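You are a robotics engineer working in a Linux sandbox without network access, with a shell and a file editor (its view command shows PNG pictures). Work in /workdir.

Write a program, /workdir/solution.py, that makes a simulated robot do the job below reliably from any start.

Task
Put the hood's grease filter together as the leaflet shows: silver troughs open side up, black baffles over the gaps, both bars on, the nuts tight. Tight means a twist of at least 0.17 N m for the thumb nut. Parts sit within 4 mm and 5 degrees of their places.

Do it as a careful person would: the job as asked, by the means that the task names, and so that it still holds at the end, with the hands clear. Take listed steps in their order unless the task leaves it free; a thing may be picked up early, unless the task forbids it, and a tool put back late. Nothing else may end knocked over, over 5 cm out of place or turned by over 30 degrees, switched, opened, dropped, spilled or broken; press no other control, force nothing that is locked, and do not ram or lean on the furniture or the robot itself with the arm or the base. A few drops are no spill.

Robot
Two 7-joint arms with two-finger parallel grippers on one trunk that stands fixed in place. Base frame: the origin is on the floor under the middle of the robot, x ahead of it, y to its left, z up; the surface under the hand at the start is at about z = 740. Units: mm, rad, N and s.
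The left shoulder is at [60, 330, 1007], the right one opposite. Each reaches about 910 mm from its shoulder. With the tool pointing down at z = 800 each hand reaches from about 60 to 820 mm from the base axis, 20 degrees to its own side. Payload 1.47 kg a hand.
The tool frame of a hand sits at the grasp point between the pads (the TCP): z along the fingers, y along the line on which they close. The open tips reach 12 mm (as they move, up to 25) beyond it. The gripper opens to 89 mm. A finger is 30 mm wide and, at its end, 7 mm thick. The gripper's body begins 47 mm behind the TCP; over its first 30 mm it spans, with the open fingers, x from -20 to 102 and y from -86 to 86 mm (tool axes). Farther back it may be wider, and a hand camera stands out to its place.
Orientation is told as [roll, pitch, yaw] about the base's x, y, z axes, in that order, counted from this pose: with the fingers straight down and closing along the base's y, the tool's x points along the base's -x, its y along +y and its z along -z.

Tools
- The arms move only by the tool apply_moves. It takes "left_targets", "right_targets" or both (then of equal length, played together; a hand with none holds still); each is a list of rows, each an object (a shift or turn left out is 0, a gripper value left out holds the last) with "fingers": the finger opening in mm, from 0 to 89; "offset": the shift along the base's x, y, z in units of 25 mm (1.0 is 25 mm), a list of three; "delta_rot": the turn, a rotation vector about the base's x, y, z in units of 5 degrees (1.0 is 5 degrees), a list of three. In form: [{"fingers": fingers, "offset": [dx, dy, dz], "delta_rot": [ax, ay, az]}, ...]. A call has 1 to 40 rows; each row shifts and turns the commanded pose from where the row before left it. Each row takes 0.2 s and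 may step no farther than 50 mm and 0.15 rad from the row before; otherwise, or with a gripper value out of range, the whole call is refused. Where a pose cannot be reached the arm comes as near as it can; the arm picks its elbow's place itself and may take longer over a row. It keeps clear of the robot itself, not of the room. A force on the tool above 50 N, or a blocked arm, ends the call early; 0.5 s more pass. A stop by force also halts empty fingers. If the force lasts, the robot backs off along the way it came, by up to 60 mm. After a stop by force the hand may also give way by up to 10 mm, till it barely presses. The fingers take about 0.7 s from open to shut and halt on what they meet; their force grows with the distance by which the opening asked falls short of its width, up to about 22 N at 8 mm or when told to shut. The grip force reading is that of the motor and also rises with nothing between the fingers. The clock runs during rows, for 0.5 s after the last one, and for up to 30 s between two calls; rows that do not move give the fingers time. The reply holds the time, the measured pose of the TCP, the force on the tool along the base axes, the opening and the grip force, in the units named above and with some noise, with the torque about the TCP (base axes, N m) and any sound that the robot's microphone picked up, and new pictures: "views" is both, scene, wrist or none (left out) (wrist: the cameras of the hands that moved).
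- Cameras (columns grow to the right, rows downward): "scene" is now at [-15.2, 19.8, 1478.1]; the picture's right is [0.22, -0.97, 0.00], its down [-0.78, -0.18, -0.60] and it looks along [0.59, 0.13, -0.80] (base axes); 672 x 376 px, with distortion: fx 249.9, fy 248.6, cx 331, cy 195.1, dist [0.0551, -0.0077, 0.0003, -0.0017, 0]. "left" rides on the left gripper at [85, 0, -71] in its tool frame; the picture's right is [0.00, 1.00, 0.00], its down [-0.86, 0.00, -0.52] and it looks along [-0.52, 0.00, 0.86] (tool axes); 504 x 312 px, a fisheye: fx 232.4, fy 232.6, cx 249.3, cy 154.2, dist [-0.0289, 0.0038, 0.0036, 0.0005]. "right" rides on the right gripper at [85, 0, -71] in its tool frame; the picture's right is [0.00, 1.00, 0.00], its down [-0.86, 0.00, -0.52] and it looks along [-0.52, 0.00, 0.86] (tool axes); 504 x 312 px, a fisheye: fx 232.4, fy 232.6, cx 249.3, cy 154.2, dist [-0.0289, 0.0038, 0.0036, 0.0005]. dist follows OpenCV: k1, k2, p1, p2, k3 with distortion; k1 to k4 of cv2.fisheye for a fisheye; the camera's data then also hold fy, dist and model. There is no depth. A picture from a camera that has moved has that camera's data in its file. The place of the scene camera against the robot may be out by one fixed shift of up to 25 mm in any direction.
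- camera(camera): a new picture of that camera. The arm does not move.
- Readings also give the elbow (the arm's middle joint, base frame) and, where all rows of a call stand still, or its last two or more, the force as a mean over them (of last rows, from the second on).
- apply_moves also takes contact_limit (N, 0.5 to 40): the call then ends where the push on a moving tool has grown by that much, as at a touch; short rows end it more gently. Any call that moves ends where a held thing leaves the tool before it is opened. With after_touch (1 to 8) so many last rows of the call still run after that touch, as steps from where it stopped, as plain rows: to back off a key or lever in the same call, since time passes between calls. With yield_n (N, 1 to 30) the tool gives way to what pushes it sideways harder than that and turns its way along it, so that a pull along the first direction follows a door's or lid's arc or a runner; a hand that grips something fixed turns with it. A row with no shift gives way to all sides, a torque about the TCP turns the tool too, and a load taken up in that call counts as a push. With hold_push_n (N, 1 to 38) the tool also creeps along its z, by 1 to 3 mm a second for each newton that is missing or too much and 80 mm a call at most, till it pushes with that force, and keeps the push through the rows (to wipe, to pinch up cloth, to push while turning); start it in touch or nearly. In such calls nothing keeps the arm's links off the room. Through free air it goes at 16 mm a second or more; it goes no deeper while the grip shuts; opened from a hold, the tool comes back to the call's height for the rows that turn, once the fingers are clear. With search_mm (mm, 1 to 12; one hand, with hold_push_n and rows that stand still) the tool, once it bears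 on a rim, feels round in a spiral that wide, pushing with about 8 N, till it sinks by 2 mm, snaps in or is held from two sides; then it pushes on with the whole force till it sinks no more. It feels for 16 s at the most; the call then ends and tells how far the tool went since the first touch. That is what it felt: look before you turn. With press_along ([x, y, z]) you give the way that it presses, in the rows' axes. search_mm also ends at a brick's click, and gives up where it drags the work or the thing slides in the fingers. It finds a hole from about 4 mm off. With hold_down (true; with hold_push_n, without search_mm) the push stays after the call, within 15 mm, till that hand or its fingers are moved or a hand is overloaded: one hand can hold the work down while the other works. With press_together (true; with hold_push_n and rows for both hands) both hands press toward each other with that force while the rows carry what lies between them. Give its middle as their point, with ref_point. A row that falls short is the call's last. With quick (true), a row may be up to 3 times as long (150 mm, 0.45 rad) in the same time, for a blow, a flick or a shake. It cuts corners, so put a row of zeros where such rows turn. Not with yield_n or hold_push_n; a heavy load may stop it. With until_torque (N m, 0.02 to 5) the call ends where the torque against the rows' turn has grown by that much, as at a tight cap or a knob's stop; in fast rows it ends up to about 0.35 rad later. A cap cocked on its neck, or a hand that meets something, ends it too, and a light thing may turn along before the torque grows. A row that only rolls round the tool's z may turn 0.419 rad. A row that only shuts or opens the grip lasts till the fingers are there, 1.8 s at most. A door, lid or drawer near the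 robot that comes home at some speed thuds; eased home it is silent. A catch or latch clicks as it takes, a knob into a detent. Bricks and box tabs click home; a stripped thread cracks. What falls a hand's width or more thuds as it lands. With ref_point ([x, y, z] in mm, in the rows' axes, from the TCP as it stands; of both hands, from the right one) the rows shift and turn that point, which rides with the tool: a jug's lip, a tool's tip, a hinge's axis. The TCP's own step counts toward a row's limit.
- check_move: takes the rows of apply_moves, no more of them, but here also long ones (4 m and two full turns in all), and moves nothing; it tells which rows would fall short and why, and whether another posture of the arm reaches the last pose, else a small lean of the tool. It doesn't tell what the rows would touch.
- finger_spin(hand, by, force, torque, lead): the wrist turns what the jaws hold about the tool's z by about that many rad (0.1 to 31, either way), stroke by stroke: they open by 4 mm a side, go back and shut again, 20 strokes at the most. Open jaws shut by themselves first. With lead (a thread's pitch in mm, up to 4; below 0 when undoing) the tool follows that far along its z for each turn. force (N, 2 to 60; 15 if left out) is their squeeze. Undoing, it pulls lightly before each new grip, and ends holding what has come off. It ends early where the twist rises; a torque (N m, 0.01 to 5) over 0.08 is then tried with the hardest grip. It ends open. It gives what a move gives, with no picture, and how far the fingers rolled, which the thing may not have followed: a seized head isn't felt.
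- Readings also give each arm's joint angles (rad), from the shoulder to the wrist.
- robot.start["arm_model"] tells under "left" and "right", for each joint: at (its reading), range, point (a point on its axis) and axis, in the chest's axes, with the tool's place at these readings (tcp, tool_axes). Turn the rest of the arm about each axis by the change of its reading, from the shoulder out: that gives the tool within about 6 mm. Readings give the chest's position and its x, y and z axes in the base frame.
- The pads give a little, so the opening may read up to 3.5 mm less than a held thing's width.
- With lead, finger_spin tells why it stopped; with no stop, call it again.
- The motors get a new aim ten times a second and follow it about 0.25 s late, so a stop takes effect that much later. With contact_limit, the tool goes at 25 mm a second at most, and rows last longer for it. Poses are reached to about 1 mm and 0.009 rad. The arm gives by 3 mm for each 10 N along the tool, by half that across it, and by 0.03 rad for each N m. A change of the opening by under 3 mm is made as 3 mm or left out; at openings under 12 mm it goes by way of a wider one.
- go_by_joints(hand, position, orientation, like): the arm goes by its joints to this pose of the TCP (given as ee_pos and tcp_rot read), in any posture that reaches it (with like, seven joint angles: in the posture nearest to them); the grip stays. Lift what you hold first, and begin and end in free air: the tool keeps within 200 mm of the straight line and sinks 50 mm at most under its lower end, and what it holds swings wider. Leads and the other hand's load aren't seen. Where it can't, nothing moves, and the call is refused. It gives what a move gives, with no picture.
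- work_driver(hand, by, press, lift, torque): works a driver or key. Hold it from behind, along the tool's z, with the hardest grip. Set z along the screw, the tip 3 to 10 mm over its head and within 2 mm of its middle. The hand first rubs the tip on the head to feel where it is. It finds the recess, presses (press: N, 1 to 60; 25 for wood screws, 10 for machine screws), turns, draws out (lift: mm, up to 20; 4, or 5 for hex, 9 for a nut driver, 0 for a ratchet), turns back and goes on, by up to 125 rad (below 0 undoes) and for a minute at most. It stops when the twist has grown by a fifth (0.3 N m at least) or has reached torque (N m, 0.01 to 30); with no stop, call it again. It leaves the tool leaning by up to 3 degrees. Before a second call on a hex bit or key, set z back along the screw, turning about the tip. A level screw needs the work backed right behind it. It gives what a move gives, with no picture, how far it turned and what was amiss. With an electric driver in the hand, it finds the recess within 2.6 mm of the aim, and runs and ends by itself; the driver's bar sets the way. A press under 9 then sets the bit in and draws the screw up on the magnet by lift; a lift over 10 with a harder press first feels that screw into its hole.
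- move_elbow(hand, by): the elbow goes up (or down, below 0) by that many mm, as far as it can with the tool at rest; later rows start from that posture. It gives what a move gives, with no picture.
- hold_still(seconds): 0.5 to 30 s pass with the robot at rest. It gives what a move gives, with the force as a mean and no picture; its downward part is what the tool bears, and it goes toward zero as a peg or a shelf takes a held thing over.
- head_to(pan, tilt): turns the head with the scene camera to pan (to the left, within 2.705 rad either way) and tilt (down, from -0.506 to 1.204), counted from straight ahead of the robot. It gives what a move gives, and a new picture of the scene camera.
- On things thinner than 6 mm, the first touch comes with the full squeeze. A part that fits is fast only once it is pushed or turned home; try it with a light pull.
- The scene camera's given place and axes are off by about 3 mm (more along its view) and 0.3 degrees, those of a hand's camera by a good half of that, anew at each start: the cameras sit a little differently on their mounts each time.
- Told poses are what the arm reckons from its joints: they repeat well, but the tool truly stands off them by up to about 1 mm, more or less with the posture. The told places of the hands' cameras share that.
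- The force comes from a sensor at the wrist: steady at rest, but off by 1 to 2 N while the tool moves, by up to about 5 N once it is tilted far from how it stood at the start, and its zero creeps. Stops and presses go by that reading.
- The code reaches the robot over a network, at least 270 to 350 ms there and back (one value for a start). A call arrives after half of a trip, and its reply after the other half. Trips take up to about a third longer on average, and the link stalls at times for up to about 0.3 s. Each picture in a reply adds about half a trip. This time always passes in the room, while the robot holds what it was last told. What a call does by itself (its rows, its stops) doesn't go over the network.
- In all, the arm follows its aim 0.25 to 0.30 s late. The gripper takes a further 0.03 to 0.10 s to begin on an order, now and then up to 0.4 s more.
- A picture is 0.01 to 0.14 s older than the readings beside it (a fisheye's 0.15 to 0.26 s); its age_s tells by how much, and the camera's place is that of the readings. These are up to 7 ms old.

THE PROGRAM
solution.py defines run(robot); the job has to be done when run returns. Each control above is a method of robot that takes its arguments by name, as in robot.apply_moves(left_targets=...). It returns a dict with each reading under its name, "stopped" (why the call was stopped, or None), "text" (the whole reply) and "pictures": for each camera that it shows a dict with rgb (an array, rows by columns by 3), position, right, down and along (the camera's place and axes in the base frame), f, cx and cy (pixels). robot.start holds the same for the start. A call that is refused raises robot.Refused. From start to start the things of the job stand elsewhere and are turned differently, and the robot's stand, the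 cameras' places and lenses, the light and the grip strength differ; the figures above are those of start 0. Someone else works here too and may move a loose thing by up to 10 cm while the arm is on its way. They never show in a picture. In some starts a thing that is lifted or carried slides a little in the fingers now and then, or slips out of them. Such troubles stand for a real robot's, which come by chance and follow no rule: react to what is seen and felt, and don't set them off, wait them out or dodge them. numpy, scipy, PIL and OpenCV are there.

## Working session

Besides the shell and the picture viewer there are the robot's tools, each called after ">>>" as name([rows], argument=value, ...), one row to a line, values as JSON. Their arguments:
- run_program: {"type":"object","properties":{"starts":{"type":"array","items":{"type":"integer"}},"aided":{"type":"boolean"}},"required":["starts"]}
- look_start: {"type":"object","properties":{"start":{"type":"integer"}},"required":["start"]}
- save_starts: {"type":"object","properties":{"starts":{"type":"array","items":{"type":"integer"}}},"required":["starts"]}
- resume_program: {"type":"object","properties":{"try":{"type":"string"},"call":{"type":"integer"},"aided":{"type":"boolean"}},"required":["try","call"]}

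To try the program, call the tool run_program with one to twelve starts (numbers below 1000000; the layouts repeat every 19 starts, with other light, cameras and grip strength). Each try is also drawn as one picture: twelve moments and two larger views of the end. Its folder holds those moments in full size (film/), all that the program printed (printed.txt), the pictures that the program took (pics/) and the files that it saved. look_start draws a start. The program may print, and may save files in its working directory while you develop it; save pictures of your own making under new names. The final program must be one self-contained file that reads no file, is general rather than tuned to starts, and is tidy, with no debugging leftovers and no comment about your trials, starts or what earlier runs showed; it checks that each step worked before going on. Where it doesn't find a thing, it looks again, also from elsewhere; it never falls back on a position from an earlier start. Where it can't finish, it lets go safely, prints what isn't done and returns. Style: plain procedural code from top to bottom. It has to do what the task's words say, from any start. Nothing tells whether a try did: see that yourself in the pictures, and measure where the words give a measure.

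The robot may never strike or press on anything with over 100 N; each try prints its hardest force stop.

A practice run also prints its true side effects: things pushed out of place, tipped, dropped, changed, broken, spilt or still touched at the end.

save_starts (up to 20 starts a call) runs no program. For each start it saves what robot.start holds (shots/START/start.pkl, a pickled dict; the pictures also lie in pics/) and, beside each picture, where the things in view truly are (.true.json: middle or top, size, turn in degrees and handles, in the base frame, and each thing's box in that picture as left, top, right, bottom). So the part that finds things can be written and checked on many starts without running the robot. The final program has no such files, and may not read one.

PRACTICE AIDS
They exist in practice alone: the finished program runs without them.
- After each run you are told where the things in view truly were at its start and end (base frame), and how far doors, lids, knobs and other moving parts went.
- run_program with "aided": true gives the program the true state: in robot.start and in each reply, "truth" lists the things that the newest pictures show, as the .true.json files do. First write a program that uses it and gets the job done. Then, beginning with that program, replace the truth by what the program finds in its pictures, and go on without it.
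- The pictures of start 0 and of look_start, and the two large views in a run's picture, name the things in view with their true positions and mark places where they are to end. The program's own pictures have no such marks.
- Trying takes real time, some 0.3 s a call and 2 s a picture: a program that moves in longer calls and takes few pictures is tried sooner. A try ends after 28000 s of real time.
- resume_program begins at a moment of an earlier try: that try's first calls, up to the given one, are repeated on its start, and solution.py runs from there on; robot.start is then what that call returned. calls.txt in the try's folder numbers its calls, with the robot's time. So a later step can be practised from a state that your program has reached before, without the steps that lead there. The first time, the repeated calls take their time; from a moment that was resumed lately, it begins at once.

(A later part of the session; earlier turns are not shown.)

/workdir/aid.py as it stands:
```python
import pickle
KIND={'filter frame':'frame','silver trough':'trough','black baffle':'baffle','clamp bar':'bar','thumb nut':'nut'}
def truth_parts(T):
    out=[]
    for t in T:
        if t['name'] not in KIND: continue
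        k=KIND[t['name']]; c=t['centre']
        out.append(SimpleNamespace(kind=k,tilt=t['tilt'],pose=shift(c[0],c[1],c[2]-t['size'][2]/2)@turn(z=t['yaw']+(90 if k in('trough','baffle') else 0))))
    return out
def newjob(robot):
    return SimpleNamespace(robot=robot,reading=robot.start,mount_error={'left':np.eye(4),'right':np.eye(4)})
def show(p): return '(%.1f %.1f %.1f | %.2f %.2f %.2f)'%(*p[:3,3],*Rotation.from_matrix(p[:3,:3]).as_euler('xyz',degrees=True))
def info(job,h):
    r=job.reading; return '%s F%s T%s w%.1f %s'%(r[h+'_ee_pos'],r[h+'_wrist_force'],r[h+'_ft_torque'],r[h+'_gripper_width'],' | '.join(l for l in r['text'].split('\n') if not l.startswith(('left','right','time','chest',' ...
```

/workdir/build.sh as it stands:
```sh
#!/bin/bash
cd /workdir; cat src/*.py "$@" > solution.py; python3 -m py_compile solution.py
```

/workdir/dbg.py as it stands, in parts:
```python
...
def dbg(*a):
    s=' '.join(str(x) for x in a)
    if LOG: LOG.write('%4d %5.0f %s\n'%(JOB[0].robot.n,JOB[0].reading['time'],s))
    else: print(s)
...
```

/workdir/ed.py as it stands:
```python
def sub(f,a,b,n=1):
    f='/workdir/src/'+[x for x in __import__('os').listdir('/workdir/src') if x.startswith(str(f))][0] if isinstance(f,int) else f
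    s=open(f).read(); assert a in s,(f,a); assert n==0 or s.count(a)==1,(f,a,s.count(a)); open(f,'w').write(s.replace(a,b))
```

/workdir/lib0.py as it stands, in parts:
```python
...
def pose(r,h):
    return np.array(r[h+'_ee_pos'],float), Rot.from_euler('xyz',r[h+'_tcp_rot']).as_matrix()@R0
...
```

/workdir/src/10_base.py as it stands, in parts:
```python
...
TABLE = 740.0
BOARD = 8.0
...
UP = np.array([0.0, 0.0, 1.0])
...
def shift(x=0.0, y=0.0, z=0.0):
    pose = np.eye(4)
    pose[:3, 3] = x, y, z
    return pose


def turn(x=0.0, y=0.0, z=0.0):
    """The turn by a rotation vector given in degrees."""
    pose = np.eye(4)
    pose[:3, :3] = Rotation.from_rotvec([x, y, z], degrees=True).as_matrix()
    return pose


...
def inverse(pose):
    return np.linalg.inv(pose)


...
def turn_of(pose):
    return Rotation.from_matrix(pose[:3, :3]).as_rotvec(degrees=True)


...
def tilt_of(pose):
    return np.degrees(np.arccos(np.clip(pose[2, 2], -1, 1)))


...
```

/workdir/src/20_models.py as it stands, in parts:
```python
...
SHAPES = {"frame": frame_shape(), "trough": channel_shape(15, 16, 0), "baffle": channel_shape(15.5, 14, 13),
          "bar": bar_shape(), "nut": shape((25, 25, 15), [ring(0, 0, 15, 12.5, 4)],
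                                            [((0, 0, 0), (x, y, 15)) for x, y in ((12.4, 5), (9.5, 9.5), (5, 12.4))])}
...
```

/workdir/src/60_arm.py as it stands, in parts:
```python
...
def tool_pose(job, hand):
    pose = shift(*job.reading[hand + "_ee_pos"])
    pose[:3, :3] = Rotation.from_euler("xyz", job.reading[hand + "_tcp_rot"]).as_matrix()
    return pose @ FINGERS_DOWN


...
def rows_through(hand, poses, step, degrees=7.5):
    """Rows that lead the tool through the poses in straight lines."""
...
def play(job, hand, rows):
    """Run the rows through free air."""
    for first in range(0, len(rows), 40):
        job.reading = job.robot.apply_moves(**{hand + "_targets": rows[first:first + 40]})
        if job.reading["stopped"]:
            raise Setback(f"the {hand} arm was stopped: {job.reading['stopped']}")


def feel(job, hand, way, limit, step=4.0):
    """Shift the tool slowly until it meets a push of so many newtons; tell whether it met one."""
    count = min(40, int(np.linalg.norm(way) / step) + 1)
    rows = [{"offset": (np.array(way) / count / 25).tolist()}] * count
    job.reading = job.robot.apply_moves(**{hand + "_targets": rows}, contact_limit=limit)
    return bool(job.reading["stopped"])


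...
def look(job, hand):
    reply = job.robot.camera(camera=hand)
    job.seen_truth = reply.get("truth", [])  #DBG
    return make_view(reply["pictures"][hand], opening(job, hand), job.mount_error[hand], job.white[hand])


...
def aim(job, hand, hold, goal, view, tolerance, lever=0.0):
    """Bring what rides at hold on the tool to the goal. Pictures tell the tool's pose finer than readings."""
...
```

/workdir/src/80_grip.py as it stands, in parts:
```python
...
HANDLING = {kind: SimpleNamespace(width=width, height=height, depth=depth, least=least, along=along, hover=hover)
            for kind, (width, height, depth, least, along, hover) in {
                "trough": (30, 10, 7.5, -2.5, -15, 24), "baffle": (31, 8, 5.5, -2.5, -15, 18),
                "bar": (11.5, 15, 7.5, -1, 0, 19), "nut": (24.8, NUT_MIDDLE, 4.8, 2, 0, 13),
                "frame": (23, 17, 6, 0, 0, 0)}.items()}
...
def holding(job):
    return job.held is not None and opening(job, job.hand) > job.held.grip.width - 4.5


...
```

```bash
cd /workdir && ls runs; cut -c1-170 runs/019*/log.txt | head -150
```

```text
002_start1
003_start1
005_start1
006_start2
007_start1
008_start20
009_start6
010_start6
011_start6
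012_start6
013_start6
014_start6
015_start6
016_start6
017_start0
017_start1
017_start10
017_start11
017_start13
017_start14
017_start17
017_start18
017_start3
017_start4
017_start8
017_start9
018_start13
018_start6
019_start6
020_start6
021_start6
  24    37 stock frame (592.6 39.8 740.0 | 0.00 0.00 89.08) 0.57 [np.float64(0.5), np.float64(0.3)] leaflet [805.  48.] 0.93 3
  24    37     trough (491,308,748|0.87) (551,311,748|0.84) (671,318,744|0.78) (610,315,746|0.73) (731,321,745|0.68)
  24    37     baffle (550,-232,746|1.01) (730,-218,744|0.95) (669,-223,745|0.89) (610,-227,745|0.88)
  24    37     bar (625,-365,746|0.94) (608,452,746|0.80)
  24    37     nut (460,-140,744|0.90) (458,-200,744|0.90) (456,-320,744|0.90) (440,-268,744|0.70)
  30    57 cal right (-0.1 2.6 -0.4 | -0.06 0.00 0.01) (591.0 37.5 740.0 | -0.00 0.01 89.38) [0.77 0.77 0.7 ]
  38    76 cal left (2.1 -0.4 -1.3 | -0.08 0.01 -0.02) (591.8 38.8 740.0 | -0.00 0.03 89.48) [0.76 0.8  0.83]
  44    85 examine left trough (488.5 309.4 747.6 | -0.40 -0.26 92.76) 0.69 err[ 0.4  1.3 -0.4] t0
  47    88    grip (489.1 294.4 775.7 | -0.00 -0.00 92.73) w30/43 room 5.0 shallow 0.0 exact 1 cost -10.5 seen 0.81 0.3
  49    90    aim 0 (0.1 0.1 -0.6 | 0.10 0.39 0.21)
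  51    95    shut [488.8, 293.7, 774.9] F[-0.4, 0.3, 0.7] T[-0.13, -0.05, 0.0] w30.0 
  54   100    hold (-15.3 -0.3 28.8 | -0.04 -1.68 0.56) 0.72
  54   100    frame (591.5 38.7 740.1 | -0.00 0.04 89.51) 0.82 err[0.5 0.7 0.1] t0
  60   105    aim 2 (0.2 -0.1 -0.3 | -0.00 -0.01 -0.03)
  61   108    laid -0.2 [606.1, 134.1, 773.0] F[-0.1, 0.5, 0.0] T[0.03, 0.0, -0.06] w30.0 stopped in row 10 (left hand): the force on the tool changed by as much as was a
  65   113    seat trough 4 (0.9 -1.3 -0.4 | -0.80 -0.11 0.02) 0.73
  71   120 examine left trough (547.2 311.9 748.9 | 3.56 0.00 92.70) 0.71 err[-0.3  0.9  0.9] t0
  74   124    grip (549.7 297.0 776.5 | 3.56 0.00 92.70) w30/43 room 5.0 shallow 0.0 exact 0 cost -7.5 seen 0.78 0.2
  78   127    aim 1 (0.1 0.0 -0.1 | 0.19 -0.01 -0.11)
  80   131    shut [549.7, 295.4, 775.5] F[-0.1, -0.1, 0.4] T[0.08, -0.04, 0.0] w30.9 
  84   140    down (431.5 23.7 765.3 | 0.00 0.00 90.00) above 3.4 True
  92   148 examine left trough (431.8 40.7 738.5 | 3.76 -0.87 90.27) 0.74 err[ 0.4  0.6 -1.5] t0
  95   151    grip (433.9 25.3 768.3 | 3.76 -0.87 90.27) w30/43 room 5.0 shallow 2.4 exact 0 cost -6.3 seen 0.80 0.5
  97   153    aim 0 (-0.1 0.3 -0.7 | -0.12 0.12 0.18)
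  99   157    shut [434.0, 24.0, 767.8] F[-0.4, 0.2, 1.4] T[0.23, -0.01, 0.04] w30.4 
 103   165    down (431.5 23.7 765.3 | 0.00 0.00 90.00) above 3.1 True
 111   173 examine left trough (431.7 40.4 739.2 | 3.60 -0.82 90.35) 0.74 err[ 0.2  0.3 -0.8] t0
 114   176    grip (433.7 25.0 769.1 | 3.60 -0.82 90.35) w30/43 room 5.0 shallow 2.4 exact 0 cost -6.3 seen 0.80 0.5
 116   178    aim 0 (0.1 0.3 -0.2 | 0.19 -0.02 -0.05)
 118   182    shut [433.4, 24.0, 767.7] F[-0.7, 0.4, 2.5] T[0.25, -0.01, 0.08] w30.4 
 122   189    down (431.5 23.7 765.3 | 0.00 0.00 90.00) above 2.9 True
 130   198 examine left trough (431.4 40.5 739.4 | 3.79 -0.42 89.84) 0.72 err[-0.1  0.4 -0.6] t0
 133   200    grip (433.2 25.3 768.2 | 3.79 -0.42 89.84) w30/43 room 5.0 shallow 1.2 exact 0 cost -6.9 seen 0.79 0.4
 141   207    aim 3 (-0.6 -0.4 0.7 | 0.18 0.08 0.49)
 143   211    shut [432.5, 24.9, 768.0] F[0.0, 0.1, 0.3] T[-0.04, 0.0, 0.0] w30.9 
 147   218    down (431.5 23.7 765.3 | 0.00 0.00 90.00) above 3.4 True
 155   227 examine left trough (432.6 39.4 738.8 | 3.20 -1.12 90.53) 0.74 err[ 0.   0.2 -1.2] t0
 158   230    grip (434.4 23.8 768.6 | 3.20 -1.12 90.53) w30/43 room 5.0 shallow 2.4 exact 0 cost -6.3 seen 0.81 0.6
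 160   231    aim 0 (0.2 -0.3 0.1 | -0.32 -0.24 -0.05)
 162   236    shut [433.9, 22.8, 768.2] F[-0.3, 0.1, 0.5] T[0.04, -0.03, -0.01] w30.4 
 166   243    down (431.5 23.7 765.3 | 0.00 0.00 90.00) above 3.4 True
 174   251 examine left trough (432.3 39.1 739.0 | 2.63 -1.00 89.97) 0.71 err[ 0.7  0.9 -1. ] t0
 177   254    grip (432.8 24.2 767.7 | 0.00 -0.00 89.91) w30/43 room 5.0 shallow 0.0 exact 1 cost -10.5 seen 0.77 0.5
 179   256    aim 0 (0.1 0.2 -0.4 | -0.04 0.02 -0.12)
 181   260    shut [432.5, 23.3, 767.1] F[-0.3, -0.5, 0.6] T[-0.06, -0.06, -0.01] w30.0 
 184   265    hold (-15.3 -0.3 29.1 | -0.03 -1.33 0.56) 0.72
 184   265    frame (591.6 39.2 740.2 | -0.00 0.01 89.60) 0.82 err[0.6 1.2 0.2] t0
 192   271    aim 3 (0.8 -0.2 0.2 | -0.37 -0.31 0.32)
 193   275    laid -1.0 [605.5, 86.0, 772.5] F[0.5, -0.1, 0.5] T[-0.01, 0.11, -0.24] w30.0 stopped in row 10 (left hand): the force on the tool changed by as much as was 
 197   279    seat trough 3 (1.3 -0.7 -1.3 | -0.55 0.03 -0.24) 0.78
 203   287 examine left trough (609.8 314.6 748.0 | -5.43 -0.71 92.75) 0.70 err[ 1.   0.5 -0. ] t0
 206   290    grip (607.7 299.1 777.8 | -5.43 -0.71 92.75) w30/43 room 5.0 shallow 2.4 exact 0 cost -6.3 seen 0.72 0.6
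 214   296    aim 3 (0.3 0.4 0.5 | -0.07 0.00 -0.16)
 216   301    shut [606.7, 297.9, 777.5] F[-0.3, -0.3, 0.4] T[0.04, -0.05, 0.0] w30.9 
 220   310    down (431.6 24.2 765.3 | 0.00 0.00 90.00) above 5.0 True
 228   318 examine left trough (432.0 40.5 738.5 | 3.08 -1.31 90.46) 0.69 err[ 0.4  0.3 -1.5] t0
 231   321    grip (433.8 24.8 768.2 | 3.08 -1.31 90.46) w30/43 room 5.0 shallow 2.4 exact 0 cost -6.3 seen 0.81 1.0
 233   323    aim 0 (0.1 0.0 0.1 | -0.07 0.18 -0.00)
 235   327    shut [433.5, 24.4, 767.1] F[-0.2, -0.6, 0.8] T[-0.04, -0.04, -0.02] w30.4 
 239   334    down (431.6 24.2 765.3 | 0.00 0.00 90.00) above 2.3 True
 247   342 examine left trough (432.0 40.1 739.4 | 2.60 -0.84 90.25) 0.71 err[ 0.4  1.  -0.6] t0
 250   345    grip (432.6 25.2 767.7 | 0.00 -0.00 90.21) w30/43 room 5.0 shallow 0.0 exact 1 cost -10.5 seen 0.77 0.1
 254   348    aim 1 (-0.2 0.0 0.4 | 0.26 -0.03 -0.14)
 256   353    shut [432.5, 24.9, 766.6] F[-0.4, -0.5, 0.7] T[-0.08, -0.05, -0.01] w30.0 
 259   358    hold (-14.8 -0.4 28.9 | -0.07 -1.49 0.67) 0.71
 259   358    frame (591.2 38.8 740.2 | -0.00 0.01 89.60) 0.80 err[0.2 0.8 0.2] t0
 263   361    aim 1 (0.2 -0.1 -0.3 | -0.32 0.25 0.26)
 264   364    laid 0.0 [604.1, 37.8, 773.6] F[-0.6, 0.5, -0.8] T[0.06, -0.04, -0.23] w30.0 stopped in row 10 (left hand): the force on the tool changed by as much as was 
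 268   369    seat trough 2 (1.2 -0.2 0.1 | -0.33 -0.03 0.24) 0.77
 274   377 examine left trough (669.5 317.0 748.7 | -4.32 -0.30 93.04) 0.69 err[ 1.9 -0.1  0.7] t0
 277   379    grip (668.3 301.8 776.2 | -4.32 -0.30 93.04) w30/43 room 5.0 shallow 0.0 exact 0 cost -7.5 seen 0.77 0.7
 283   384    aim 2 (0.1 0.2 -0.6 | 0.03 0.28 0.04)
 285   389    shut [668.0, 301.2, 775.9] F[-0.5, -0.4, 0.4] T[-0.01, -0.1, 0.0] w30.9 
 289   398    down (431.2 23.8 765.3 | 0.00 0.00 90.00) above 3.0 True
 297   407 examine left trough (432.6 39.3 738.8 | 2.91 -1.13 90.47) 0.73 err[ 1.   1.1 -1.2] t0
 300   409    grip (434.3 23.7 768.6 | 2.91 -1.13 90.47) w30/43 room 5.0 shallow 2.4 exact 0 cost -6.3 seen 0.82 0.6
 302   411    aim 0 (0.3 0.1 0.1 | 0.05 0.08 -0.13)
 304   415    shut [433.9, 23.0, 768.2] F[-0.3, -0.4, 0.4] T[0.04, -0.04, 0.0] w30.4 
 308   422    down (431.2 23.8 765.3 | 0.00 0.00 90.00) above 3.2 True
 316   431 examine left trough (431.9 39.6 738.9 | 3.14 -0.94 90.15) 0.73 err[ 0.3  0.4 -1.2] t0
 319   433    grip (433.6 24.1 768.7 | 3.14 -0.94 90.15) w30/43 room 5.0 shallow 2.4 exact 0 cost -6.3 seen 0.82 0.2
 323   437    aim 1 (-0.4 -0.0 -0.9 | 0.16 -0.12 -0.30)
 325   441    shut [433.2, 23.0, 768.0] F[-0.2, -0.5, 0.5] T[0.12, -0.02, -0.01] w30.4 
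 329   448    down (431.2 23.8 765.3 | 0.00 0.00 90.00) above 2.5 True
 337   456 examine left trough (431.3 39.6 739.2 | 3.58 -0.85 90.04) 0.71 err[-0.2  0.5 -0.9] t0
 340   459    grip (433.2 24.2 769.0 | 3.58 -0.85 90.04) w30/43 room 5.0 shallow 2.4 exact 0 cost -6.3 seen 0.80 0.4
 342   461    aim 0 (0.2 0.3 -0.4 | -0.05 -0.03 -0.09)
 344   465    shut [433.3, 23.7, 768.1] F[-0.2, -0.9, 0.9] T[-0.04, -0.04, 0.0] w30.4 
 348   472    down (431.2 23.8 765.3 | 0.00 0.00 90.00) above 2.7 True
 356   481 examine left trough (432.1 39.4 739.4 | 3.31 -0.70 90.34) 0.71 err[ 0.6  0.3 -0.6] t0
 359   483    grip (433.9 24.1 768.1 | 3.31 -0.70 90.34) w30/43 room 5.0 shallow 1.2 exact 0 cost -6.9 seen 0.81 0.4
 361   485    aim 0 (-0.2 0.2 0.1 | 0.08 -0.28 0.28)
 363   490    shut [433.2, 23.0, 767.2] F[-0.2, -0.6, 0.4] T[0.04, -0.03, 0.0] w30.4 
 367   497    down (431.2 23.8 765.3 | 0.00 0.00 90.00) above 2.1 True
 375   505 examine left trough (432.3 39.6 739.5 | 3.04 -0.60 90.26) 0.72 err[ 0.7  0.6 -0.5] t0
 378   508    grip (433.9 24.3 768.2 | 3.04 -0.60 90.26) w30/43 room 5.0 shallow 1.2 exact 0 cost -6.9 seen 0.81 0.6
 380   510    aim 0 (-0.0 0.1 -0.5 | 0.12 0.24 -0.26)
 382   514    shut [433.7, 23.3, 767.2] F[-0.1, -0.5, 0.3] T[0.05, -0.03, 0.0] w30.4 
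 386   521    down (431.2 23.8 765.3 | 0.00 0.00 90.00) above 2.7 True
 394   530 examine left trough (431.7 39.3 738.7 | 3.21 -1.16 90.11) 0.72 err[ 0.2  0.2 -1.3] t0
 397   532    grip (433.5 23.7 768.5 | 3.21 -1.16 90.11) w30/43 room 5.0 shallow 2.4 exact 0 cost -6.3 seen 0.80 0.8
 399   534    aim 0 (-0.0 0.1 -0.4 | -0.13 0.07 -0.03)
 401   539    shut [433.5, 23.3, 767.8] F[0.0, -0.5, 0.4] T[0.03, -0.02, 0.01] w30.4 
 405   546    down (431.2 23.8 765.3 | 0.00 0.00 90.00) above 2.8 True
 413   554 examine left trough (432.2 39.5 738.9 | 3.75 -0.86 90.21) 0.72 err[-0.2  0.4 -1.1] t0
 416   557    grip (434.3 24.1 768.7 | 3.75 -0.86 90.21) w30/43 room 5.0 shallow 2.4 exact 0 cost -6.3 seen 0.80 0.5
 418   559    aim 0 (0.1 0.3 -0.1 | 0.09 -0.02 -0.18)
 420   563    shut [434.4, 23.3, 767.7] F[-0.4, -0.8, 0.4] T[0.08, 0.01, -0.01] w30.4 
 424   570    down (431.2 23.8 765.3 | 0.00 0.00 90.00) above 2.9 True
 432   578 examine left trough (430.3 39.2 739.3 | 4.26 -0.81 90.04) 0.71 err[ 0.9  0.1 -0.8] t0
 435   581    grip (432.5 23.8 769.1 | 4.26 -0.81 90.04) w30/43 room 5.0 shallow 2.4 exact 0 cost -6.3 seen 0.80 0.9
 443   587    aim 3 (0.6 -0.6 -0.2 | 0.03 0.05 -0.03)
 445   592    shut [431.8, 22.9, 768.1] F[-0.2, -0.6, 0.8] T[0.23, 0.01, 0.0] w30.9 
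 449   599    down (431.2 23.8 765.3 | 0.00 0.00 90.00) above 3.1 True
 457   607 examine left trough (432.0 39.9 738.8 | 2.41 -1.07 90.27) 0.72 err[ 0.4  0.7 -1.2] t0
 460   610    grip (432.5 24.9 767.7 | 0.00 -0.00 90.20) w30/43 room 5.0 shallow 0.0 exact 1 cost -10.5 seen 0.77 0.6
 462   612    aim 0 (0.1 0.3 -0.3 | -0.08 -0.12 -0.10)
 464   616    shut [432.3, 23.9, 767.2] F[0.4, -0.7, 0.6] T[0.1, 0.04, 0.0] w30.0 
 467   621    hold (-15.2 -0.2 28.9 | -0.05 -1.10 0.47) 0.71
 467   621    frame (591.5 38.7 739.9 | -0.00 0.00 89.63) 0.81 err[ 0.5  0.7 -0.1] t0
 475   628    aim 3 (-0.7 0.0 0.5 | -0.05 -0.28 -0.32)
 476   630    laid 15.1 [605.0, -10.4, 788.2] F[-0.4, -0.6, 0.1] T[0.09, -0.06, 0.0] w30.0 stopped in row 5 (left hand): the force on the tool changed by as much as was a
 479   632    hold (-15.2 -0.3 29.3 | -0.07 -1.06 0.60) 0.71
 479   632    frame (591.7 38.8 739.9 | -0.00 0.00 89.67) 0.81 err[ 0.7  0.8 -0.1] t0
 485   637    aim 2 (0.1 -0.3 -0.9 | 0.44 -0.22 0.03)
 486   641    laid -0.8 [605.2, -10.0, 772.7] F[-0.6, -0.8, -0.5] T[0.13, -0.01, -0.14] w30.0 stopped in row 10 (left hand): the force on the tool changed by as much as w
 490   646    seat trough 1 (0.3 -0.6 -0.2 | -0.40 -0.36 0.05) 0.77
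 490   646 SETBACK a trough is still missing from the frame | [614.7, 10.2, 842.1] F[-0.3, -0.6, 0.2] T[0.1, -0.05, 0.0] w88.8 
 490   646    truth [('frame', [591.0, 38.0, 759.0], -90.0, 0), ('trough', [591.0, 86.0, 752.0], 90.0, 0), ('trough', [591.0, 39.0, 752.0], 90.0, 0), ('trough', [591.0, -
 513   682 stock frame (591.1 37.9 740.0 | 0.00 0.00 89.47) 0.66 [np.float64(0.58), np.float64(0.35)] leaflet [805.  48.] 0.95 3
 513   682     trough (728,320,745|0.65)
 513   682     baffle (729,-220,745|1.01) (670,-225,745|1.00) (549,-234,747|0.95) (609,-230,746|0.95)
 513   682     bar (625,-367,748|0.96) (606,452,747|0.81)
 513   682     nut (458,-142,753|0.90) (458,-192,753|0.90) (456,-324,744|0.90) (442,-272,744|0.84)
 521   705 examine left trough (729.7 320.4 749.2 | -5.22 0.32 92.83) 0.68 err[2.  0.4 1.1] t0
 524   709    grip (728.0 305.4 776.8 | -5.22 0.32 92.83) w30/43 room 5.0 shallow 0.0 exact 0 cost -7.5 seen 0.74 0.6
 532   716    aim 3 (0.5 0.4 -0.1 | 0.19 0.03 -0.02)
 534   720    shut [727.8, 305.6, 775.5] F[-0.5, -0.8, 0.5] T[0.15, -0.09, 0.0] w30.9 
 538   730    down (431.1 22.9 765.3 | 0.00 0.00 90.00) above 2.9 True
 546   738 examine left trough (431.5 37.9 739.3 | 3.89 -0.75 89.76) 0.72 err[ 0.   0.8 -0.8] t0
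 549   741    grip (433.5 22.5 769.1 | 3.89 -0.75 89.76) w30/43 room 5.0 shallow 2.4 exact 0 cost -6.3 seen 0.80 0.1
 553   744    aim 1 (-0.3 0.1 -0.2 | 0.01 0.12 0.12)
 555   749    shut [433.2, 21.5, 768.3] F[-0.5, -0.6, 0.7] T[0.06, -0.05, -0.01] w30.4 
 559   756    down (431.1 22.9 765.3 | 0.00 0.00 90.00) above 3.4 True
 567   764 examine left trough (431.7 40.3 739.2 | 3.40 -1.03 90.52) 0.72 err[ 0.1  0.2 -0.8] t0
 570   767    grip (433.6 24.8 769.0 | 3.40 -1.03 90.52) w30/43 room 5.0 shallow 2.4 exact 0 cost -6.3 seen 0.80 0.6
 572   769    aim 0 (-0.2 0.3 0.5 | -0.12 -0.03 -0.19)
 574   773    shut [433.5, 23.6, 769.2] F[-0.4, -0.7, 0.6] T[0.08, -0.07, -0.01] w30.4 
 578   780    down (431.1 22.9 765.3 | 0.00 0.00 90.00) above 4.2 True
 586   788 examine left trough (431.6 38.9 739.4 | 3.34 -0.86 90.18) 0.71 err[ 0.1  0.8 -0.6] t0
```

```bash
cd /workdir && cat > /tmp/e1.py <<'EOF'
from ed import sub
# 1 settle
sub(70,'''    part.flat = False
    for floor in (TABLE, TABLE + BOARD):
        if tilt_of(part.pose) < (9 if part.kind == "nut" else 3) and abs(part.pose[2, 3] - floor) < 3:
''','''    part.flat = False
    pitch = np.degrees(abs(part.pose[2, 0]))
    for floor in (TABLE, TABLE + BOARD):
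        if (tilt_of(part.pose) < 12 if part.kind == "nut" else tilt_of(part.pose) < 8 and pitch < 2) and abs(part.pose[2, 3] - floor) < 3.5:
''')
sub(80,'tilt_of(part.pose) < 9 or tilt_of(part.pose) > 171','tilt_of(part.pose) < 12 or tilt_of(part.pose) > 168')
# 2 hold
sub(90,'(3, 0.3, 1.5, 0.15, 1, 0.4)','(3, 0.15, 1.5, 0.15, 0.4, 0.1)')
# 4 aim
sub(60,'''def aim(job, hand, hold, goal, view, tolerance, lever=0.0):
    """Bring what rides at hold on the tool to the goal. Pictures tell the tool's pose finer than readings."""
    for _ in range(4):
        play(job, hand, rows_through(hand, [view.tool, goal @ inverse(hold)], 15))
        view = look(job, hand)
        error = inverse(goal) @ view.tool @ hold
        if max(abs(error[0, 3]), abs(error[1, 3]) + lever * abs(error[1, 0]) * 0.6) < tolerance:
            break
    dbg('   aim', _, show(error))  #DBG
    return view
''','''def aim(job, hand, hold, goal, view):
    """Bring what rides at hold on the tool to the goal, taking out ever smaller shares of the arm's scatter."""
    for share in (1, 0.7, 0.4):
        rows = rows_through(hand, [view.tool, goal @ inverse(hold)], 15)
        play(job, hand, [{key: [share * value for value in values] for key, values in step.items()} for step in rows])
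        view = look(job, hand)
        error = inverse(goal) @ view.tool @ hold
        if np.hypot(*error[:2, 3]) < 0.4 and np.linalg.norm(turn_of(error)) < 0.4:
            break
    dbg('   aim', share, show(error))  #DBG
    return view


def stir(job, hand):
    """Rub the held part in a small spiral on the edge that it has caught on, so that it slips in."""
    count = np.arange(37)
    path = 2 * np.minimum(count / 30, (36 - count) / 4).clip(0, 1) * np.exp(2j * np.pi * count / 9)
    rows = [{"offset": [step.real / 25, step.imag / 25, 0]} for step in np.diff(path)]
    job.reading = job.robot.apply_moves(**{hand + "_targets": rows}, hold_push_n=3)
''')
sub(80,'''    view = aim(job, hand, tips, before @ tips, view, 0.4)
    feel(job, hand, (grip.tool @ tips - view.tool @ tips)[:3, 3], 4)
''','''    aim(job, hand, tips, before @ tips, view)
    feel(job, hand, (grip.tool - before)[:3, 3], 4)
''')
sub(90,'view = aim(job, hand, held.hold, hover @ shift(*point), view, 0.25)','aim(job, hand, held.hold, hover @ shift(*point), view)')
sub(90,'''    """Lower the held trough, baffle or bar into its place, a little to the side after each catch on an edge."""
    held, how = job.held, HANDLING[job.held.kind]
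    for along, across, yaw in ((0, 0, 0), (0, 0, 0), (0.8, 0, 0), (-0.8, 0, 0), (0, 0.8, 0), (0, -0.8, 0),
                               (0, 0, 0.4), (0, 0, -0.4), (1.6, 0, 0), (-1.6, 0, 0)):
''','''    """Lower the held trough, baffle or bar into its place."""
    held, how = job.held, HANDLING[job.held.kind]
    for along, yaw in ((0, 0), (0, 0), (0, 0.4), (0, -0.4), (1.5, 0), (-1.5, 0)):
''')
sub(90,'''        goal = shift(z=how.hover) @ place @ shift(along, across) @ turn(z=yaw)
        view = aim(job, hand, held.hold, goal, view, 0.4, SHAPES[held.kind].size[0] / 2)
        feel(job, hand, (place - view.tool @ held.hold)[2, 3] * UP - 4 * UP, 3, step=3)
        above = (tool_pose(job, hand) @ held.hold - place)[2, 3]
        dbg('   laid %.1f' % above, info(job, hand))  #DBG
''','''        aim(job, hand, held.hold, shift(z=how.hover) @ place @ shift(along) @ turn(z=yaw), view)
        feel(job, hand, -(how.hover + 4) * UP, 3, step=3)
        for _ in range(3):
            above = (tool_pose(job, hand) @ held.hold - place)[2, 3]
            dbg('   laid %.1f' % above, info(job, hand)[:90])  #DBG
            if _ == 2 or not holding(job) or not 3.5 <= above < how.hover:
                break
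            stir(job, hand)
''')
EOF
python3 /tmp/e1.py && ./build.sh aid.py dbg.py && cat > rep.py <<'EOF'
import sys,glob,re
# short report of runs with a given prefix
for d in sorted(glob.glob('/workdir/runs/%s_*'%sys.argv[1]),key=lambda d:int(d.split('start')[1])):
    try: L=open(d+'/log.txt').read().split('\n')
    except Exception: print(d,'no log'); continue
    P=open(d+'/printed.txt').read().strip().split('\n')
    n=lambda k:sum(k in l for l in L)
    print(d.split('/')[-1],L[-2][:10],'exam',n(' examine '),'down',n(' down ('),'laid',n(' laid '),'seat',n(' seat '),'taps',n(' tap '),'|',P[-1][:100])
    for i,l in enumerate(L):
        if 'SETBACK' in l: print('    ',l.split('|')[0][:130])
EOF
```

```text
(no output)
```

```bash
cd /workdir && cat > /tmp/e2.py <<'EOF'
from ed import sub
sub(90,'''        for _ in range(3):
            above = (tool_pose(job, hand) @ held.hold - place)[2, 3]
            dbg('   laid %.1f' % above, info(job, hand)[:90])  #DBG
            if _ == 2 or not holding(job) or not 3.5 <= above < how.hover:
                break
            stir(job, hand)
        if holding(job) and above < 3.5:
''','''        dbg('   laid %.1f' % height_over(job, place), info(job, hand)[:90])  #DBG
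        for _ in range(2):
            if holding(job) and 3.5 <= height_over(job, place) < how.hover:
                stir(job, hand)
                dbg('   stir %.1f' % height_over(job, place), info(job, hand)[:90])  #DBG
        if holding(job) and height_over(job, place) < 3.5:
''')
sub(90,'''def lay_in(job, hand, number):''','''def height_over(job, place):
    return (tool_pose(job, job.hand) @ job.held.hold - place)[2, 3]


def lay_in(job, hand, number):''')
EOF
python3 /tmp/e2.py && ./build.sh aid.py dbg.py && sed -i "s/'laid',n(' laid '),/'laid',n(' laid '),'stir',n(' stir '),/" rep.py
```

```text
(no output)
```

>>> run_program(starts=[0,1,3,4], aided=true)

```text
start 0: the program ran to its end; ended at 440 s after 259 calls; force stops 0; side effects: none; picture: runs/022_start0/film.png
truly, at the start (base frame, mm): filter frame middle [611.0, 87.0, 759.0], turned 93.0 degrees; silver trough middle [544.0, 354.0, 756.0], turned 1.0 degrees; silver trough middle [854.0, 432.0, 748.0], turned 177.0 degrees; silver trough middle [664.0, 357.0, 756.0], turned 1.0 degrees; silver trough middle [724.0, 358.0, 756.0], turned 1.0 degrees; silver trough middle [784.0, 359.0, 756.0], turned 1.0 degrees; black baffle middle [608.0, -185.0, 755.0], turned 2.0 degrees; black baffle middle [668.0, -183.0, 755.0], turned 2.0 degrees; black baffle middle [728.0, -181.0, 755.0], turned 2.0 degrees; black baffle middle [788.0, -180.0, 755.0], turned 2.0 degrees; clamp bar middle [666.0, 495.0, 759.0], turned 1.0 degrees; clamp bar middle [678.0, -321.0, 759.0], turned 2.0 degrees; thumb nut middle [559.0, -99.0, 755.0], turned 116.0 degrees; thumb nut middle [505.0, -157.0, 751.0], turned 136.0 degrees; thumb nut middle [543.0, -236.0, 755.0], turned 80.0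 degrees; thumb nut middle [509.0, -322.0, 749.0], turned 71.0 degrees
truly, at the end (base frame, mm): filter frame middle [597.0, 88.0, 759.0], turned 93.0 degrees; silver trough middle [590.0, 184.0, 752.0], turned 93.0 degrees; silver trough middle [854.0, 432.0, 748.0], turned 177.0 degrees; silver trough middle [594.0, 137.0, 752.0], turned 93.0 degrees; silver trough middle [597.0, 89.0, 752.0], turned 94.0 degrees; silver trough middle [437.0, 88.0, 748.0], turned 0.0 degrees; black baffle middle [608.0, -185.0, 755.0], turned 2.0 degrees; black baffle middle [668.0, -183.0, 755.0], turned 2.0 degrees; black baffle middle [728.0, -181.0, 755.0], turned 2.0 degrees; black baffle middle [788.0, -180.0, 755.0], turned 2.0 degrees; clamp bar middle [666.0, 495.0, 759.0], turned 1.0 degrees; clamp bar middle [678.0, -321.0, 759.0], turned 2.0 degrees; thumb nut middle [559.0, -99.0, 755.0], turned 116.0 degrees; thumb nut middle [505.0, -157.0, 751.0], turned 136.0 degrees; thumb nut middle [543.0, -236.0, 755.0], turned 80.0 degrees; thumb nut middle [509.0, -322.0, 749.0], turned 71.0 degrees
Setback: the left arm was stopped: stopped in row 4 (left hand): the held thing left the tool; the commanded pose is now the measured one
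Setback: the trough is not where it was seen
Setback: the trough is not where it was seen
Setback: the trough is not where it was seen

start 1: the program ran to its end; ended at 2254 s after 973 calls; force stops 0; side effects: none; picture: runs/022_start1/film.png
truly, at the start (base frame, mm): filter frame middle [581.0, 11.0, 759.0], turned 10.0 degrees; silver trough middle [458.0, 247.0, 755.0], turned -146.0 degrees; silver trough middle [565.0, 265.0, 756.0], turned 0.0 degrees; silver trough middle [625.0, 265.0, 756.0], turned 0.0 degrees; silver trough middle [685.0, 265.0, 756.0], turned 0.0 degrees; silver trough middle [745.0, 265.0, 756.0], turned 0.0 degrees; black baffle middle [565.0, -240.0, 755.0], turned -176.0 degrees; black baffle middle [615.0, -283.0, 755.0], turned 1.0 degrees; black baffle middle [673.0, -243.0, 755.0], turned -174.0 degrees; black baffle middle [735.0, -279.0, 755.0], turned 1.0 degrees; clamp bar middle [630.0, 403.0, 759.0], turned 0.0 degrees; clamp bar middle [623.0, -420.0, 759.0], turned 1.0 degrees; thumb nut middle [678.0, -370.0, 755.0], turned -179.0 degrees; thumb nut middle [494.0, -261.0, 755.0], turned -89.0 degrees; thumb nut middle [446.0, -259.0, 752.0], turned -86.0 degrees; thumb nut middle [478.0, -354.0, 755.0], turned -174.0 degrees
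truly, at the end (base frame, mm): filter frame middle [577.0, 11.0, 759.0], turned 11.0 degrees; silver trough middle [671.0, 30.0, 752.0], turned -169.0 degrees; silver trough middle [624.0, 20.0, 752.0], turned 11.0 degrees; silver trough middle [577.0, 11.0, 752.0], turned 11.0 degrees; silver trough middle [530.0, 2.0, 752.0], turned 11.0 degrees; silver trough middle [483.0, -7.0, 752.0], turned -169.0 degrees; black baffle middle [649.0, 25.0, 757.0], turned -169.0 degrees; black baffle middle [602.0, 15.0, 757.0], turned 11.0 degrees; black baffle middle [555.0, 7.0, 757.0], turned -169.0 degrees; black baffle middle [506.0, -2.0, 757.0], turned 11.0 degrees; clamp bar middle [562.0, 95.0, 775.0], turned 11.0 degrees; clamp bar middle [594.0, -73.0, 775.0], turned 11.0 degrees; thumb nut middle [440.0, 71.0, 777.0], turned -83.0 degrees; thumb nut middle [473.0, -96.0, 777.0], turned 172.0 degrees; thumb nut middle [682.0, 118.0, 777.0], turned 81.0 degrees; thumb nut middle [714.0, -49.0, 777.0], turned -68.0 degrees
Setback: the trough does not go into its place
Setback: the trough does not go into its place
Setback: the bar is no longer where it was
The filter is assembled and its nuts are tight.

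start 3: the program ran to its end; ended at 1010 s after 567 calls; force stops 0; side effects: none; picture: runs/022_start3/film.png
truly, at the start (base frame, mm): filter frame middle [682.0, 91.0, 759.0], turned -84.0 degrees; silver trough middle [605.0, 365.0, 756.0], turned 0.0 degrees; silver trough middle [665.0, 365.0, 756.0], turned 0.0 degrees; silver trough middle [725.0, 365.0, 756.0], turned 0.0 degrees; silver trough middle [785.0, 365.0, 756.0], turned 0.0 degrees; silver trough middle [851.0, 442.0, 756.0], turned 15.0 degrees; black baffle middle [646.0, -183.0, 755.0], turned 0.0 degrees; black baffle middle [706.0, -182.0, 755.0], turned 0.0 degrees; black baffle middle [766.0, -182.0, 755.0], turned 0.0 degrees; black baffle middle [826.0, -181.0, 755.0], turned 0.0 degrees; clamp bar middle [627.0, 510.0, 759.0], turned -175.0 degrees; clamp bar middle [770.0, -323.0, 759.0], turned 175.0 degrees; thumb nut middle [586.0, -103.0, 755.0], turned -90.0 degrees; thumb nut middle [897.0, -230.0, 747.0], turned 94.0 degrees; thumb nut middle [573.0, -190.0, 755.0], turned -46.0 degrees; thumb nut middle [587.0, -268.0, 755.0], turned -90.0 degrees
truly, at the end (base frame, mm): filter frame middle [592.0, 81.0, 759.0], turned -83.0 degrees; silver trough middle [581.0, 177.0, 752.0], turned 97.0 degrees; silver trough middle [587.0, 129.0, 752.0], turned 97.0 degrees; silver trough middle [604.0, -14.0, 752.0], turned -83.0 degrees; silver trough middle [593.0, 82.0, 752.0], turned 97.0 degrees; silver trough middle [598.0, 34.0, 752.0], turned 97.0 degrees; black baffle middle [601.0, 9.0, 757.0], turned -83.0 degrees; black baffle middle [595.0, 58.0, 757.0], turned -83.0 degrees; black baffle middle [585.0, 152.0, 757.0], turned 97.0 degrees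; black baffle middle [826.0, -181.0, 755.0], turned 0.0 degrees; clamp bar middle [627.0, 510.0, 759.0], turned -175.0 degrees; clamp bar middle [770.0, -323.0, 759.0], turned 175.0 degrees; thumb nut middle [586.0, -103.0, 755.0], turned -90.0 degrees; thumb nut middle [897.0, -230.0, 747.0], turned 94.0 degrees; thumb nut middle [573.0, -190.0, 755.0], turned -46.0 degrees; thumb nut middle [587.0, -268.0, 755.0], turned -90.0 degrees
Setback: the trough does not go into its place
Setback: the trough has shifted in the fingers
Setback: no baffle can be gripped where it lies
Setback: no baffle can be gripped where it lies

start 4: the program ran to its end; ended at 489 s after 262 calls; force stops 0; side effects: none; picture: runs/022_start4/film.png
truly, at the start (base frame, mm): filter frame middle [629.0, 41.0, 759.0], turned -170.0 degrees; silver trough middle [502.0, 320.0, 756.0], turned -1.0 degrees; silver trough middle [562.0, 320.0, 756.0], turned -1.0 degrees; silver trough middle [622.0, 319.0, 756.0], turned -1.0 degrees; silver trough middle [797.0, 377.0, 753.0], turned 2.0 degrees; silver trough middle [742.0, 318.0, 756.0], turned -1.0 degrees; black baffle middle [538.0, -240.0, 755.0], turned 8.0 degrees; black baffle middle [597.0, -232.0, 755.0], turned 8.0 degrees; black baffle middle [657.0, -224.0, 755.0], turned 8.0 degrees; black baffle middle [725.0, -217.0, 755.0], turned -176.0 degrees; clamp bar middle [628.0, 457.0, 759.0], turned -1.0 degrees; clamp bar middle [621.0, -368.0, 759.0], turned 8.0 degrees; thumb nut middle [459.0, -180.0, 755.0], turned -30.0 degrees; thumb nut middle [475.0, -223.0, 755.0], turned -82.0 degrees; thumb nut middle [494.0, -283.0, 755.0], turned -165.0 degrees; thumb nut middle [453.0, -372.0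, 751.0], turned 11.0 degrees
truly, at the end (base frame, mm): filter frame middle [557.0, 20.0, 759.0], turned -170.0 degrees; silver trough middle [652.0, 37.0, 752.0], turned 10.0 degrees; silver trough middle [605.0, 28.0, 752.0], turned 10.0 degrees; silver trough middle [558.0, 20.0, 752.0], turned 10.0 degrees; silver trough middle [797.0, 377.0, 753.0], turned 2.0 degrees; silver trough middle [510.0, 11.0, 752.0], turned -170.0 degrees; black baffle middle [538.0, -240.0, 755.0], turned 8.0 degrees; black baffle middle [597.0, -232.0, 755.0], turned 8.0 degrees; black baffle middle [657.0, -224.0, 755.0], turned 8.0 degrees; black baffle middle [725.0, -217.0, 755.0], turned -176.0 degrees; clamp bar middle [628.0, 457.0, 759.0], turned -1.0 degrees; clamp bar middle [621.0, -368.0, 759.0], turned 8.0 degrees; thumb nut middle [459.0, -180.0, 755.0], turned -30.0 degrees; thumb nut middle [475.0, -223.0, 755.0], turned -82.0 degrees; thumb nut middle [494.0, -283.0, 755.0], turned -165.0 degrees; thumb nut middle [453.0, -372.0, 751.0], turned 11.0 degrees
Setback: the trough is not where it was seen
Setback: the trough is not where it was seen
Setback: the trough is not where it was seen
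Setback: the trough is not where it was seen
```

```bash
cd /workdir; python3 rep.py 022; cut -c1-200 runs/022_start0/log.txt | grep -v ' aim ' | head -120
```

```text
022_start0  259   439 exam 8 down 1 laid 3 stir 0 seat 3 taps 0 | Setback: the trough is not where it was seen
       97   156 SETBACK the left arm was stopped: stopped in row 4 (left hand): the held thing left the tool; the commanded pose is now
      126   213 SETBACK the trough is not where it was seen 
      228   375 SETBACK the trough is not where it was seen 
      259   439 SETBACK the trough is not where it was seen 
022_start1  970  2246 exam 20 down 4 laid 23 stir 29 seat 30 taps 20 | The filter is assembled and its nuts are tight.
      221   406 SETBACK the trough does not go into its place 
      359   686 SETBACK the trough does not go into its place 
      576  1019 SETBACK the bar is no longer where it was 
022_start3  567  1009 exam 15 down 5 laid 16 stir 17 seat 13 taps 0 | Setback: no baffle can be gripped where it lies
      197   374 SETBACK the trough does not go into its place 
      354   656 SETBACK the trough has shifted in the fingers 
      536   942 SETBACK no baffle can be gripped where it lies 
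      567  1009 SETBACK no baffle can be gripped where it lies 
022_start4  262   488 exam 8 down 0 laid 4 stir 1 seat 4 taps 0 | Setback: the trough is not where it was seen
      169   290 SETBACK the trough is not where it was seen 
      200   353 SETBACK the trough is not where it was seen 
      231   423 SETBACK the trough is not where it was seen 
      262   488 SETBACK the trough is not where it was seen 
  24    37 stock frame (611.1 88.2 740.0 | -0.00 -0.00 92.57) 0.56 [np.float64(0.49), np.float64(0.31)] leaflet [850. 106.] 0.90 3
  24    37     trough (666,358,746|0.73) (548,355,746|0.72) (726,358,749|0.65) (785,359,750|0.55) (855,434,738|0.47)
  24    37     baffle (786,-178,745|1.00) (727,-180,745|0.88) (607,-184,746|0.85) (666,-181,745|0.81)
  24    37     bar (676,-320,745|0.93) (667,494,751|0.71)
  24    37     nut (506,-322,744|0.90) (558,-96,753|0.90) (506,-156,744|0.90) (540,-238,744|0.89)
  30    58 cal right (0.9 2.0 -1.6 | 0.11 -0.02 -0.01) (610.9 87.5 740.0 | -0.01 0.00 93.05) [0.75 0.77 0.71]
  38    77 cal left (1.1 -0.9 1.8 | 0.19 0.11 0.06) (610.5 86.9 740.0 | -0.01 -0.01 92.95) [0.6  0.68 0.68]
  42    85    frame (610.5 86.8 740.0 | -0.01 -0.02 93.04) 0.62 err[-0.6 -0.2 -0. ] t0
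  45    88    grip (520.8 106.1 776.3 | 0.00 0.00 93.04) w23/36 room 5.0 shallow 0.0 exact 0 cost 4.5 seen 0.61 0.7
  49    94    shut [521.3, 107.0, 774.8] F[-0.4, -0.2, 0.3] T[0.22, -0.05, 0.04] w22.1 
  50    96    slid [-15.   0.   0.] [506.3, 107.5, 774.8] F[0.7, 1.1, 0.5] T[-0.12, 0.02, 0.0] w22.1 
  56   103    frame (595.9 87.8 739.9 | 0.00 -0.00 93.39) 0.62 err[-0.1 -0.2 -0.1] t0
  62   110 examine left trough (545.1 353.1 747.9 | -3.88 -1.49 91.39) 0.68 err[ 0.5 -1.1 -0.1] t0
  65   113    grip (544.9 338.4 775.7 | -0.00 -0.00 91.48) w30/43 room 5.0 shallow 0.0 exact 1 cost -10.5 seen 0.65 1.5
  69   119    shut [545.8, 339.2, 774.6] F[0.4, 0.2, 0.2] T[-0.15, 0.04, 0.0] w29.9 
  72   124    hold (-14.5 -0.1 26.1 | -0.00 -0.31 0.09) 0.61
  72   124    frame (596.2 87.7 739.7 | 0.00 0.00 93.42) 0.72 err[ 0.2 -0.3 -0.3] t0
  75   130    laid 0.9 [604.7, 184.9, 770.8] F[0.2, 0.3, 0.0] T[0.0, 0.06, -0.02] w29.9 stopped in row 10 (left h
  79   134    seat trough 4 (0.9 -1.2 0.6 | -0.19 -0.07 -0.48) 0.64
  85   142 examine left trough (665.3 356.4 747.1 | -3.71 -1.59 91.38) 0.66 err[ 0.8 -0.9 -0.9] t0
  88   145    grip (665.0 341.5 775.7 | -0.00 -0.00 91.33) w30/43 room 5.0 shallow 0.0 exact 1 cost -10.5 seen 0.65 1.7
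  96   155    shut [665.1, 342.1, 775.1] F[0.1, -0.3, 0.4] T[0.18, 0.01, 0.0] w29.9 
  97   156 SETBACK the left arm was stopped: stopped in row 4 (left hand): the held thing left the tool; the commanded pose is now the measured one | [665.0, 341.7, 823.6] F[0.7, 0.1, 0.2] T[0.0, 0.11
  97   156    truth [('trough', [664.0, 357.0, 756.0], 1.0, 0), ('trough', [724.0, 358.0, 756.0], 1.0, 0)]
 120   192 stock frame (596.1 87.8 740.0 | 0.00 -0.00 93.44) 0.60 [np.float64(0.53), np.float64(0.3)] leaflet [855. 308.] 0.77 3
 120   192     trough (665,353,748|0.60) (725,356,743|0.54) (789,360,737|0.53) (242,-258,750|0.46)
 120   192     baffle (786,-179,748|1.02) (607,-184,748|1.01) (727,-181,748|1.01) (667,-182,748|1.01)
 120   192     bar (677,-320,748|0.90) (665,493,749|0.65)
 120   192     nut (542,-236,753|0.90) (506,-158,744|0.90) (508,-314,753|0.89) (558,-90,753|0.83)
 126   213 examine right trough (237.8 -253.5 747.6 | 26.30 0.66 90.04) 0.26 err[-348.7 -437.4    2.8] t0
 126   213 SETBACK the trough is not where it was seen | [277.0, -229.5, 825.4] F[-0.3, -0.5, -0.9] T[0.09, -0.03, 0.01] w88.9 
 126   213    truth []
 149   252 stock frame (596.1 88.3 740.0 | -0.00 -0.00 93.40) 0.65 [np.float64(0.55), np.float64(0.34)] leaflet [850. 100.] 0.98 3
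 149   252     trough (663,354,748|0.62) (723,356,749|0.58) (784,358,745|0.52) (851,432,737|0.50)
 149   252     baffle (668,-183,745|1.03) (728,-181,746|0.99) (790,-179,744|0.97) (608,-185,746|0.95)
 149   252     bar (677,-320,748|0.90) (665,494,748|0.67)
 149   252     nut (542,-234,753|0.90) (506,-322,744|0.90) (504,-158,744|0.89) (558,-100,753|0.76)
 155   276 examine left trough (662.1 353.8 750.7 | 6.68 0.05 91.49) 0.63 err[-1.  -1.2  2.7] t0
 158   278    grip (664.1 339.4 775.7 | 0.00 -0.00 91.41) w30/43 room 5.0 shallow 0.0 exact 1 cost -10.5 seen 0.66 0.3
 162   285    shut [665.0, 339.7, 775.3] F[0.0, 0.0, 0.2] T[0.07, 0.0, 0.03] w29.9 
 165   291    hold (-15.0 -0.2 26.9 | 0.00 -0.25 0.02) 0.62
 165   291    frame (596.7 88.9 739.7 | 0.00 0.00 93.45) 0.72 err[ 0.7  0.9 -0.3] t0
 170   298    laid 0.8 [609.6, 137.5, 771.4] F[-0.3, 0.2, 0.6] T[-0.01, 0.05, 0.01] w29.9 stopped in row 10 (left
 174   302    seat trough 3 (1.4 -1.1 -1.9 | -0.95 0.00 -0.11) 0.64
 180   310 examine left trough (725.3 357.7 747.4 | -5.60 -1.47 91.36) 0.65 err[ 0.6 -0.5 -0.7] t0
 183   313    grip (724.6 342.7 775.7 | -0.00 -0.00 91.73) w30/43 room 5.0 shallow 0.0 exact 1 cost -10.5 seen 0.69 1.3
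 189   321    shut [724.8, 343.8, 774.9] F[0.0, -0.1, 0.2] T[0.06, 0.03, 0.01] w29.9 
 192   327    hold (-14.4 -0.1 26.6 | 0.01 0.06 0.07) 0.56
 192   327    frame (596.2 87.9 739.7 | 0.00 0.00 93.38) 0.74 err[-0.8 -0.1 -0.3] t0
 195   332    laid 0.7 [611.1, 89.4, 771.0] F[0.4, 0.0, 0.1] T[0.03, 0.14, 0.0] w29.9 stopped in row 10 (left han
 199   336    seat trough 2 (1.1 -1.3 0.7 | -0.47 -0.34 -0.26) 0.65
 205   345 examine left trough (785.2 359.3 746.9 | -7.26 -1.62 91.55) 0.63 err[ 0.2  0.1 -1.1] t0
 208   348    grip (782.9 344.2 775.7 | -1.50 0.00 91.31) w30/43 room 5.0 shallow 0.4 exact 0 cost -7.0 seen 0.66 0.4
 216   357    shut [783.2, 344.8, 775.3] F[-0.4, 0.2, -0.1] T[-0.01, -0.01, 0.0] w29.9 
 220   367    down (436.2 72.9 765.3 | 0.00 0.00 90.00) above 2.3 True
 228   375 examine left trough (440.2 87.8 739.2 | -9.93 -1.12 90.45) 0.52 err[ 1.8 -0.4 -0.9] t0
 228   375 SETBACK the trough is not where it was seen | [401.7, 58.1, 823.6] F[0.1, 0.0, -0.1] T[0.02, 0.02, -0.01] w88.9 
 228   375    truth [('trough', [437.0, 88.0, 748.0], 0.0, 0)]
 251   412 stock frame (596.1 88.4 740.0 | 0.00 -0.00 93.45) 0.70 [np.float64(0.59), np.float64(0.34)] leaflet [850. 106.] 0.96 3
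 251   412     trough (438,88,740|0.68) (853,432,736|0.43)
 251   412     baffle (788,-179,747|1.05) (728,-181,747|1.00) (608,-184,747|0.90) (668,-183,747|0.90)
 251   412     bar (677,-320,748|0.98) (665,494,748|0.70)
 251   412     nut (506,-322,744|0.90) (560,-98,744|0.90) (508,-158,744|0.90) (542,-234,753|0.84)
 259   439 examine left trough (439.5 87.8 739.6 | -7.11 -1.19 90.31) 0.50 err[ 1.5 -0.4 -0.5] t0
 259   439 SETBACK the trough is not where it was seen | [403.9, 57.7, 824.2] F[0.0, 0.2, 0.1] T[-0.01, 0.01, 0.01] w88.9 
 259   439    truth [('trough', [437.0, 88.0, 748.0], 0.0, 0)]
```

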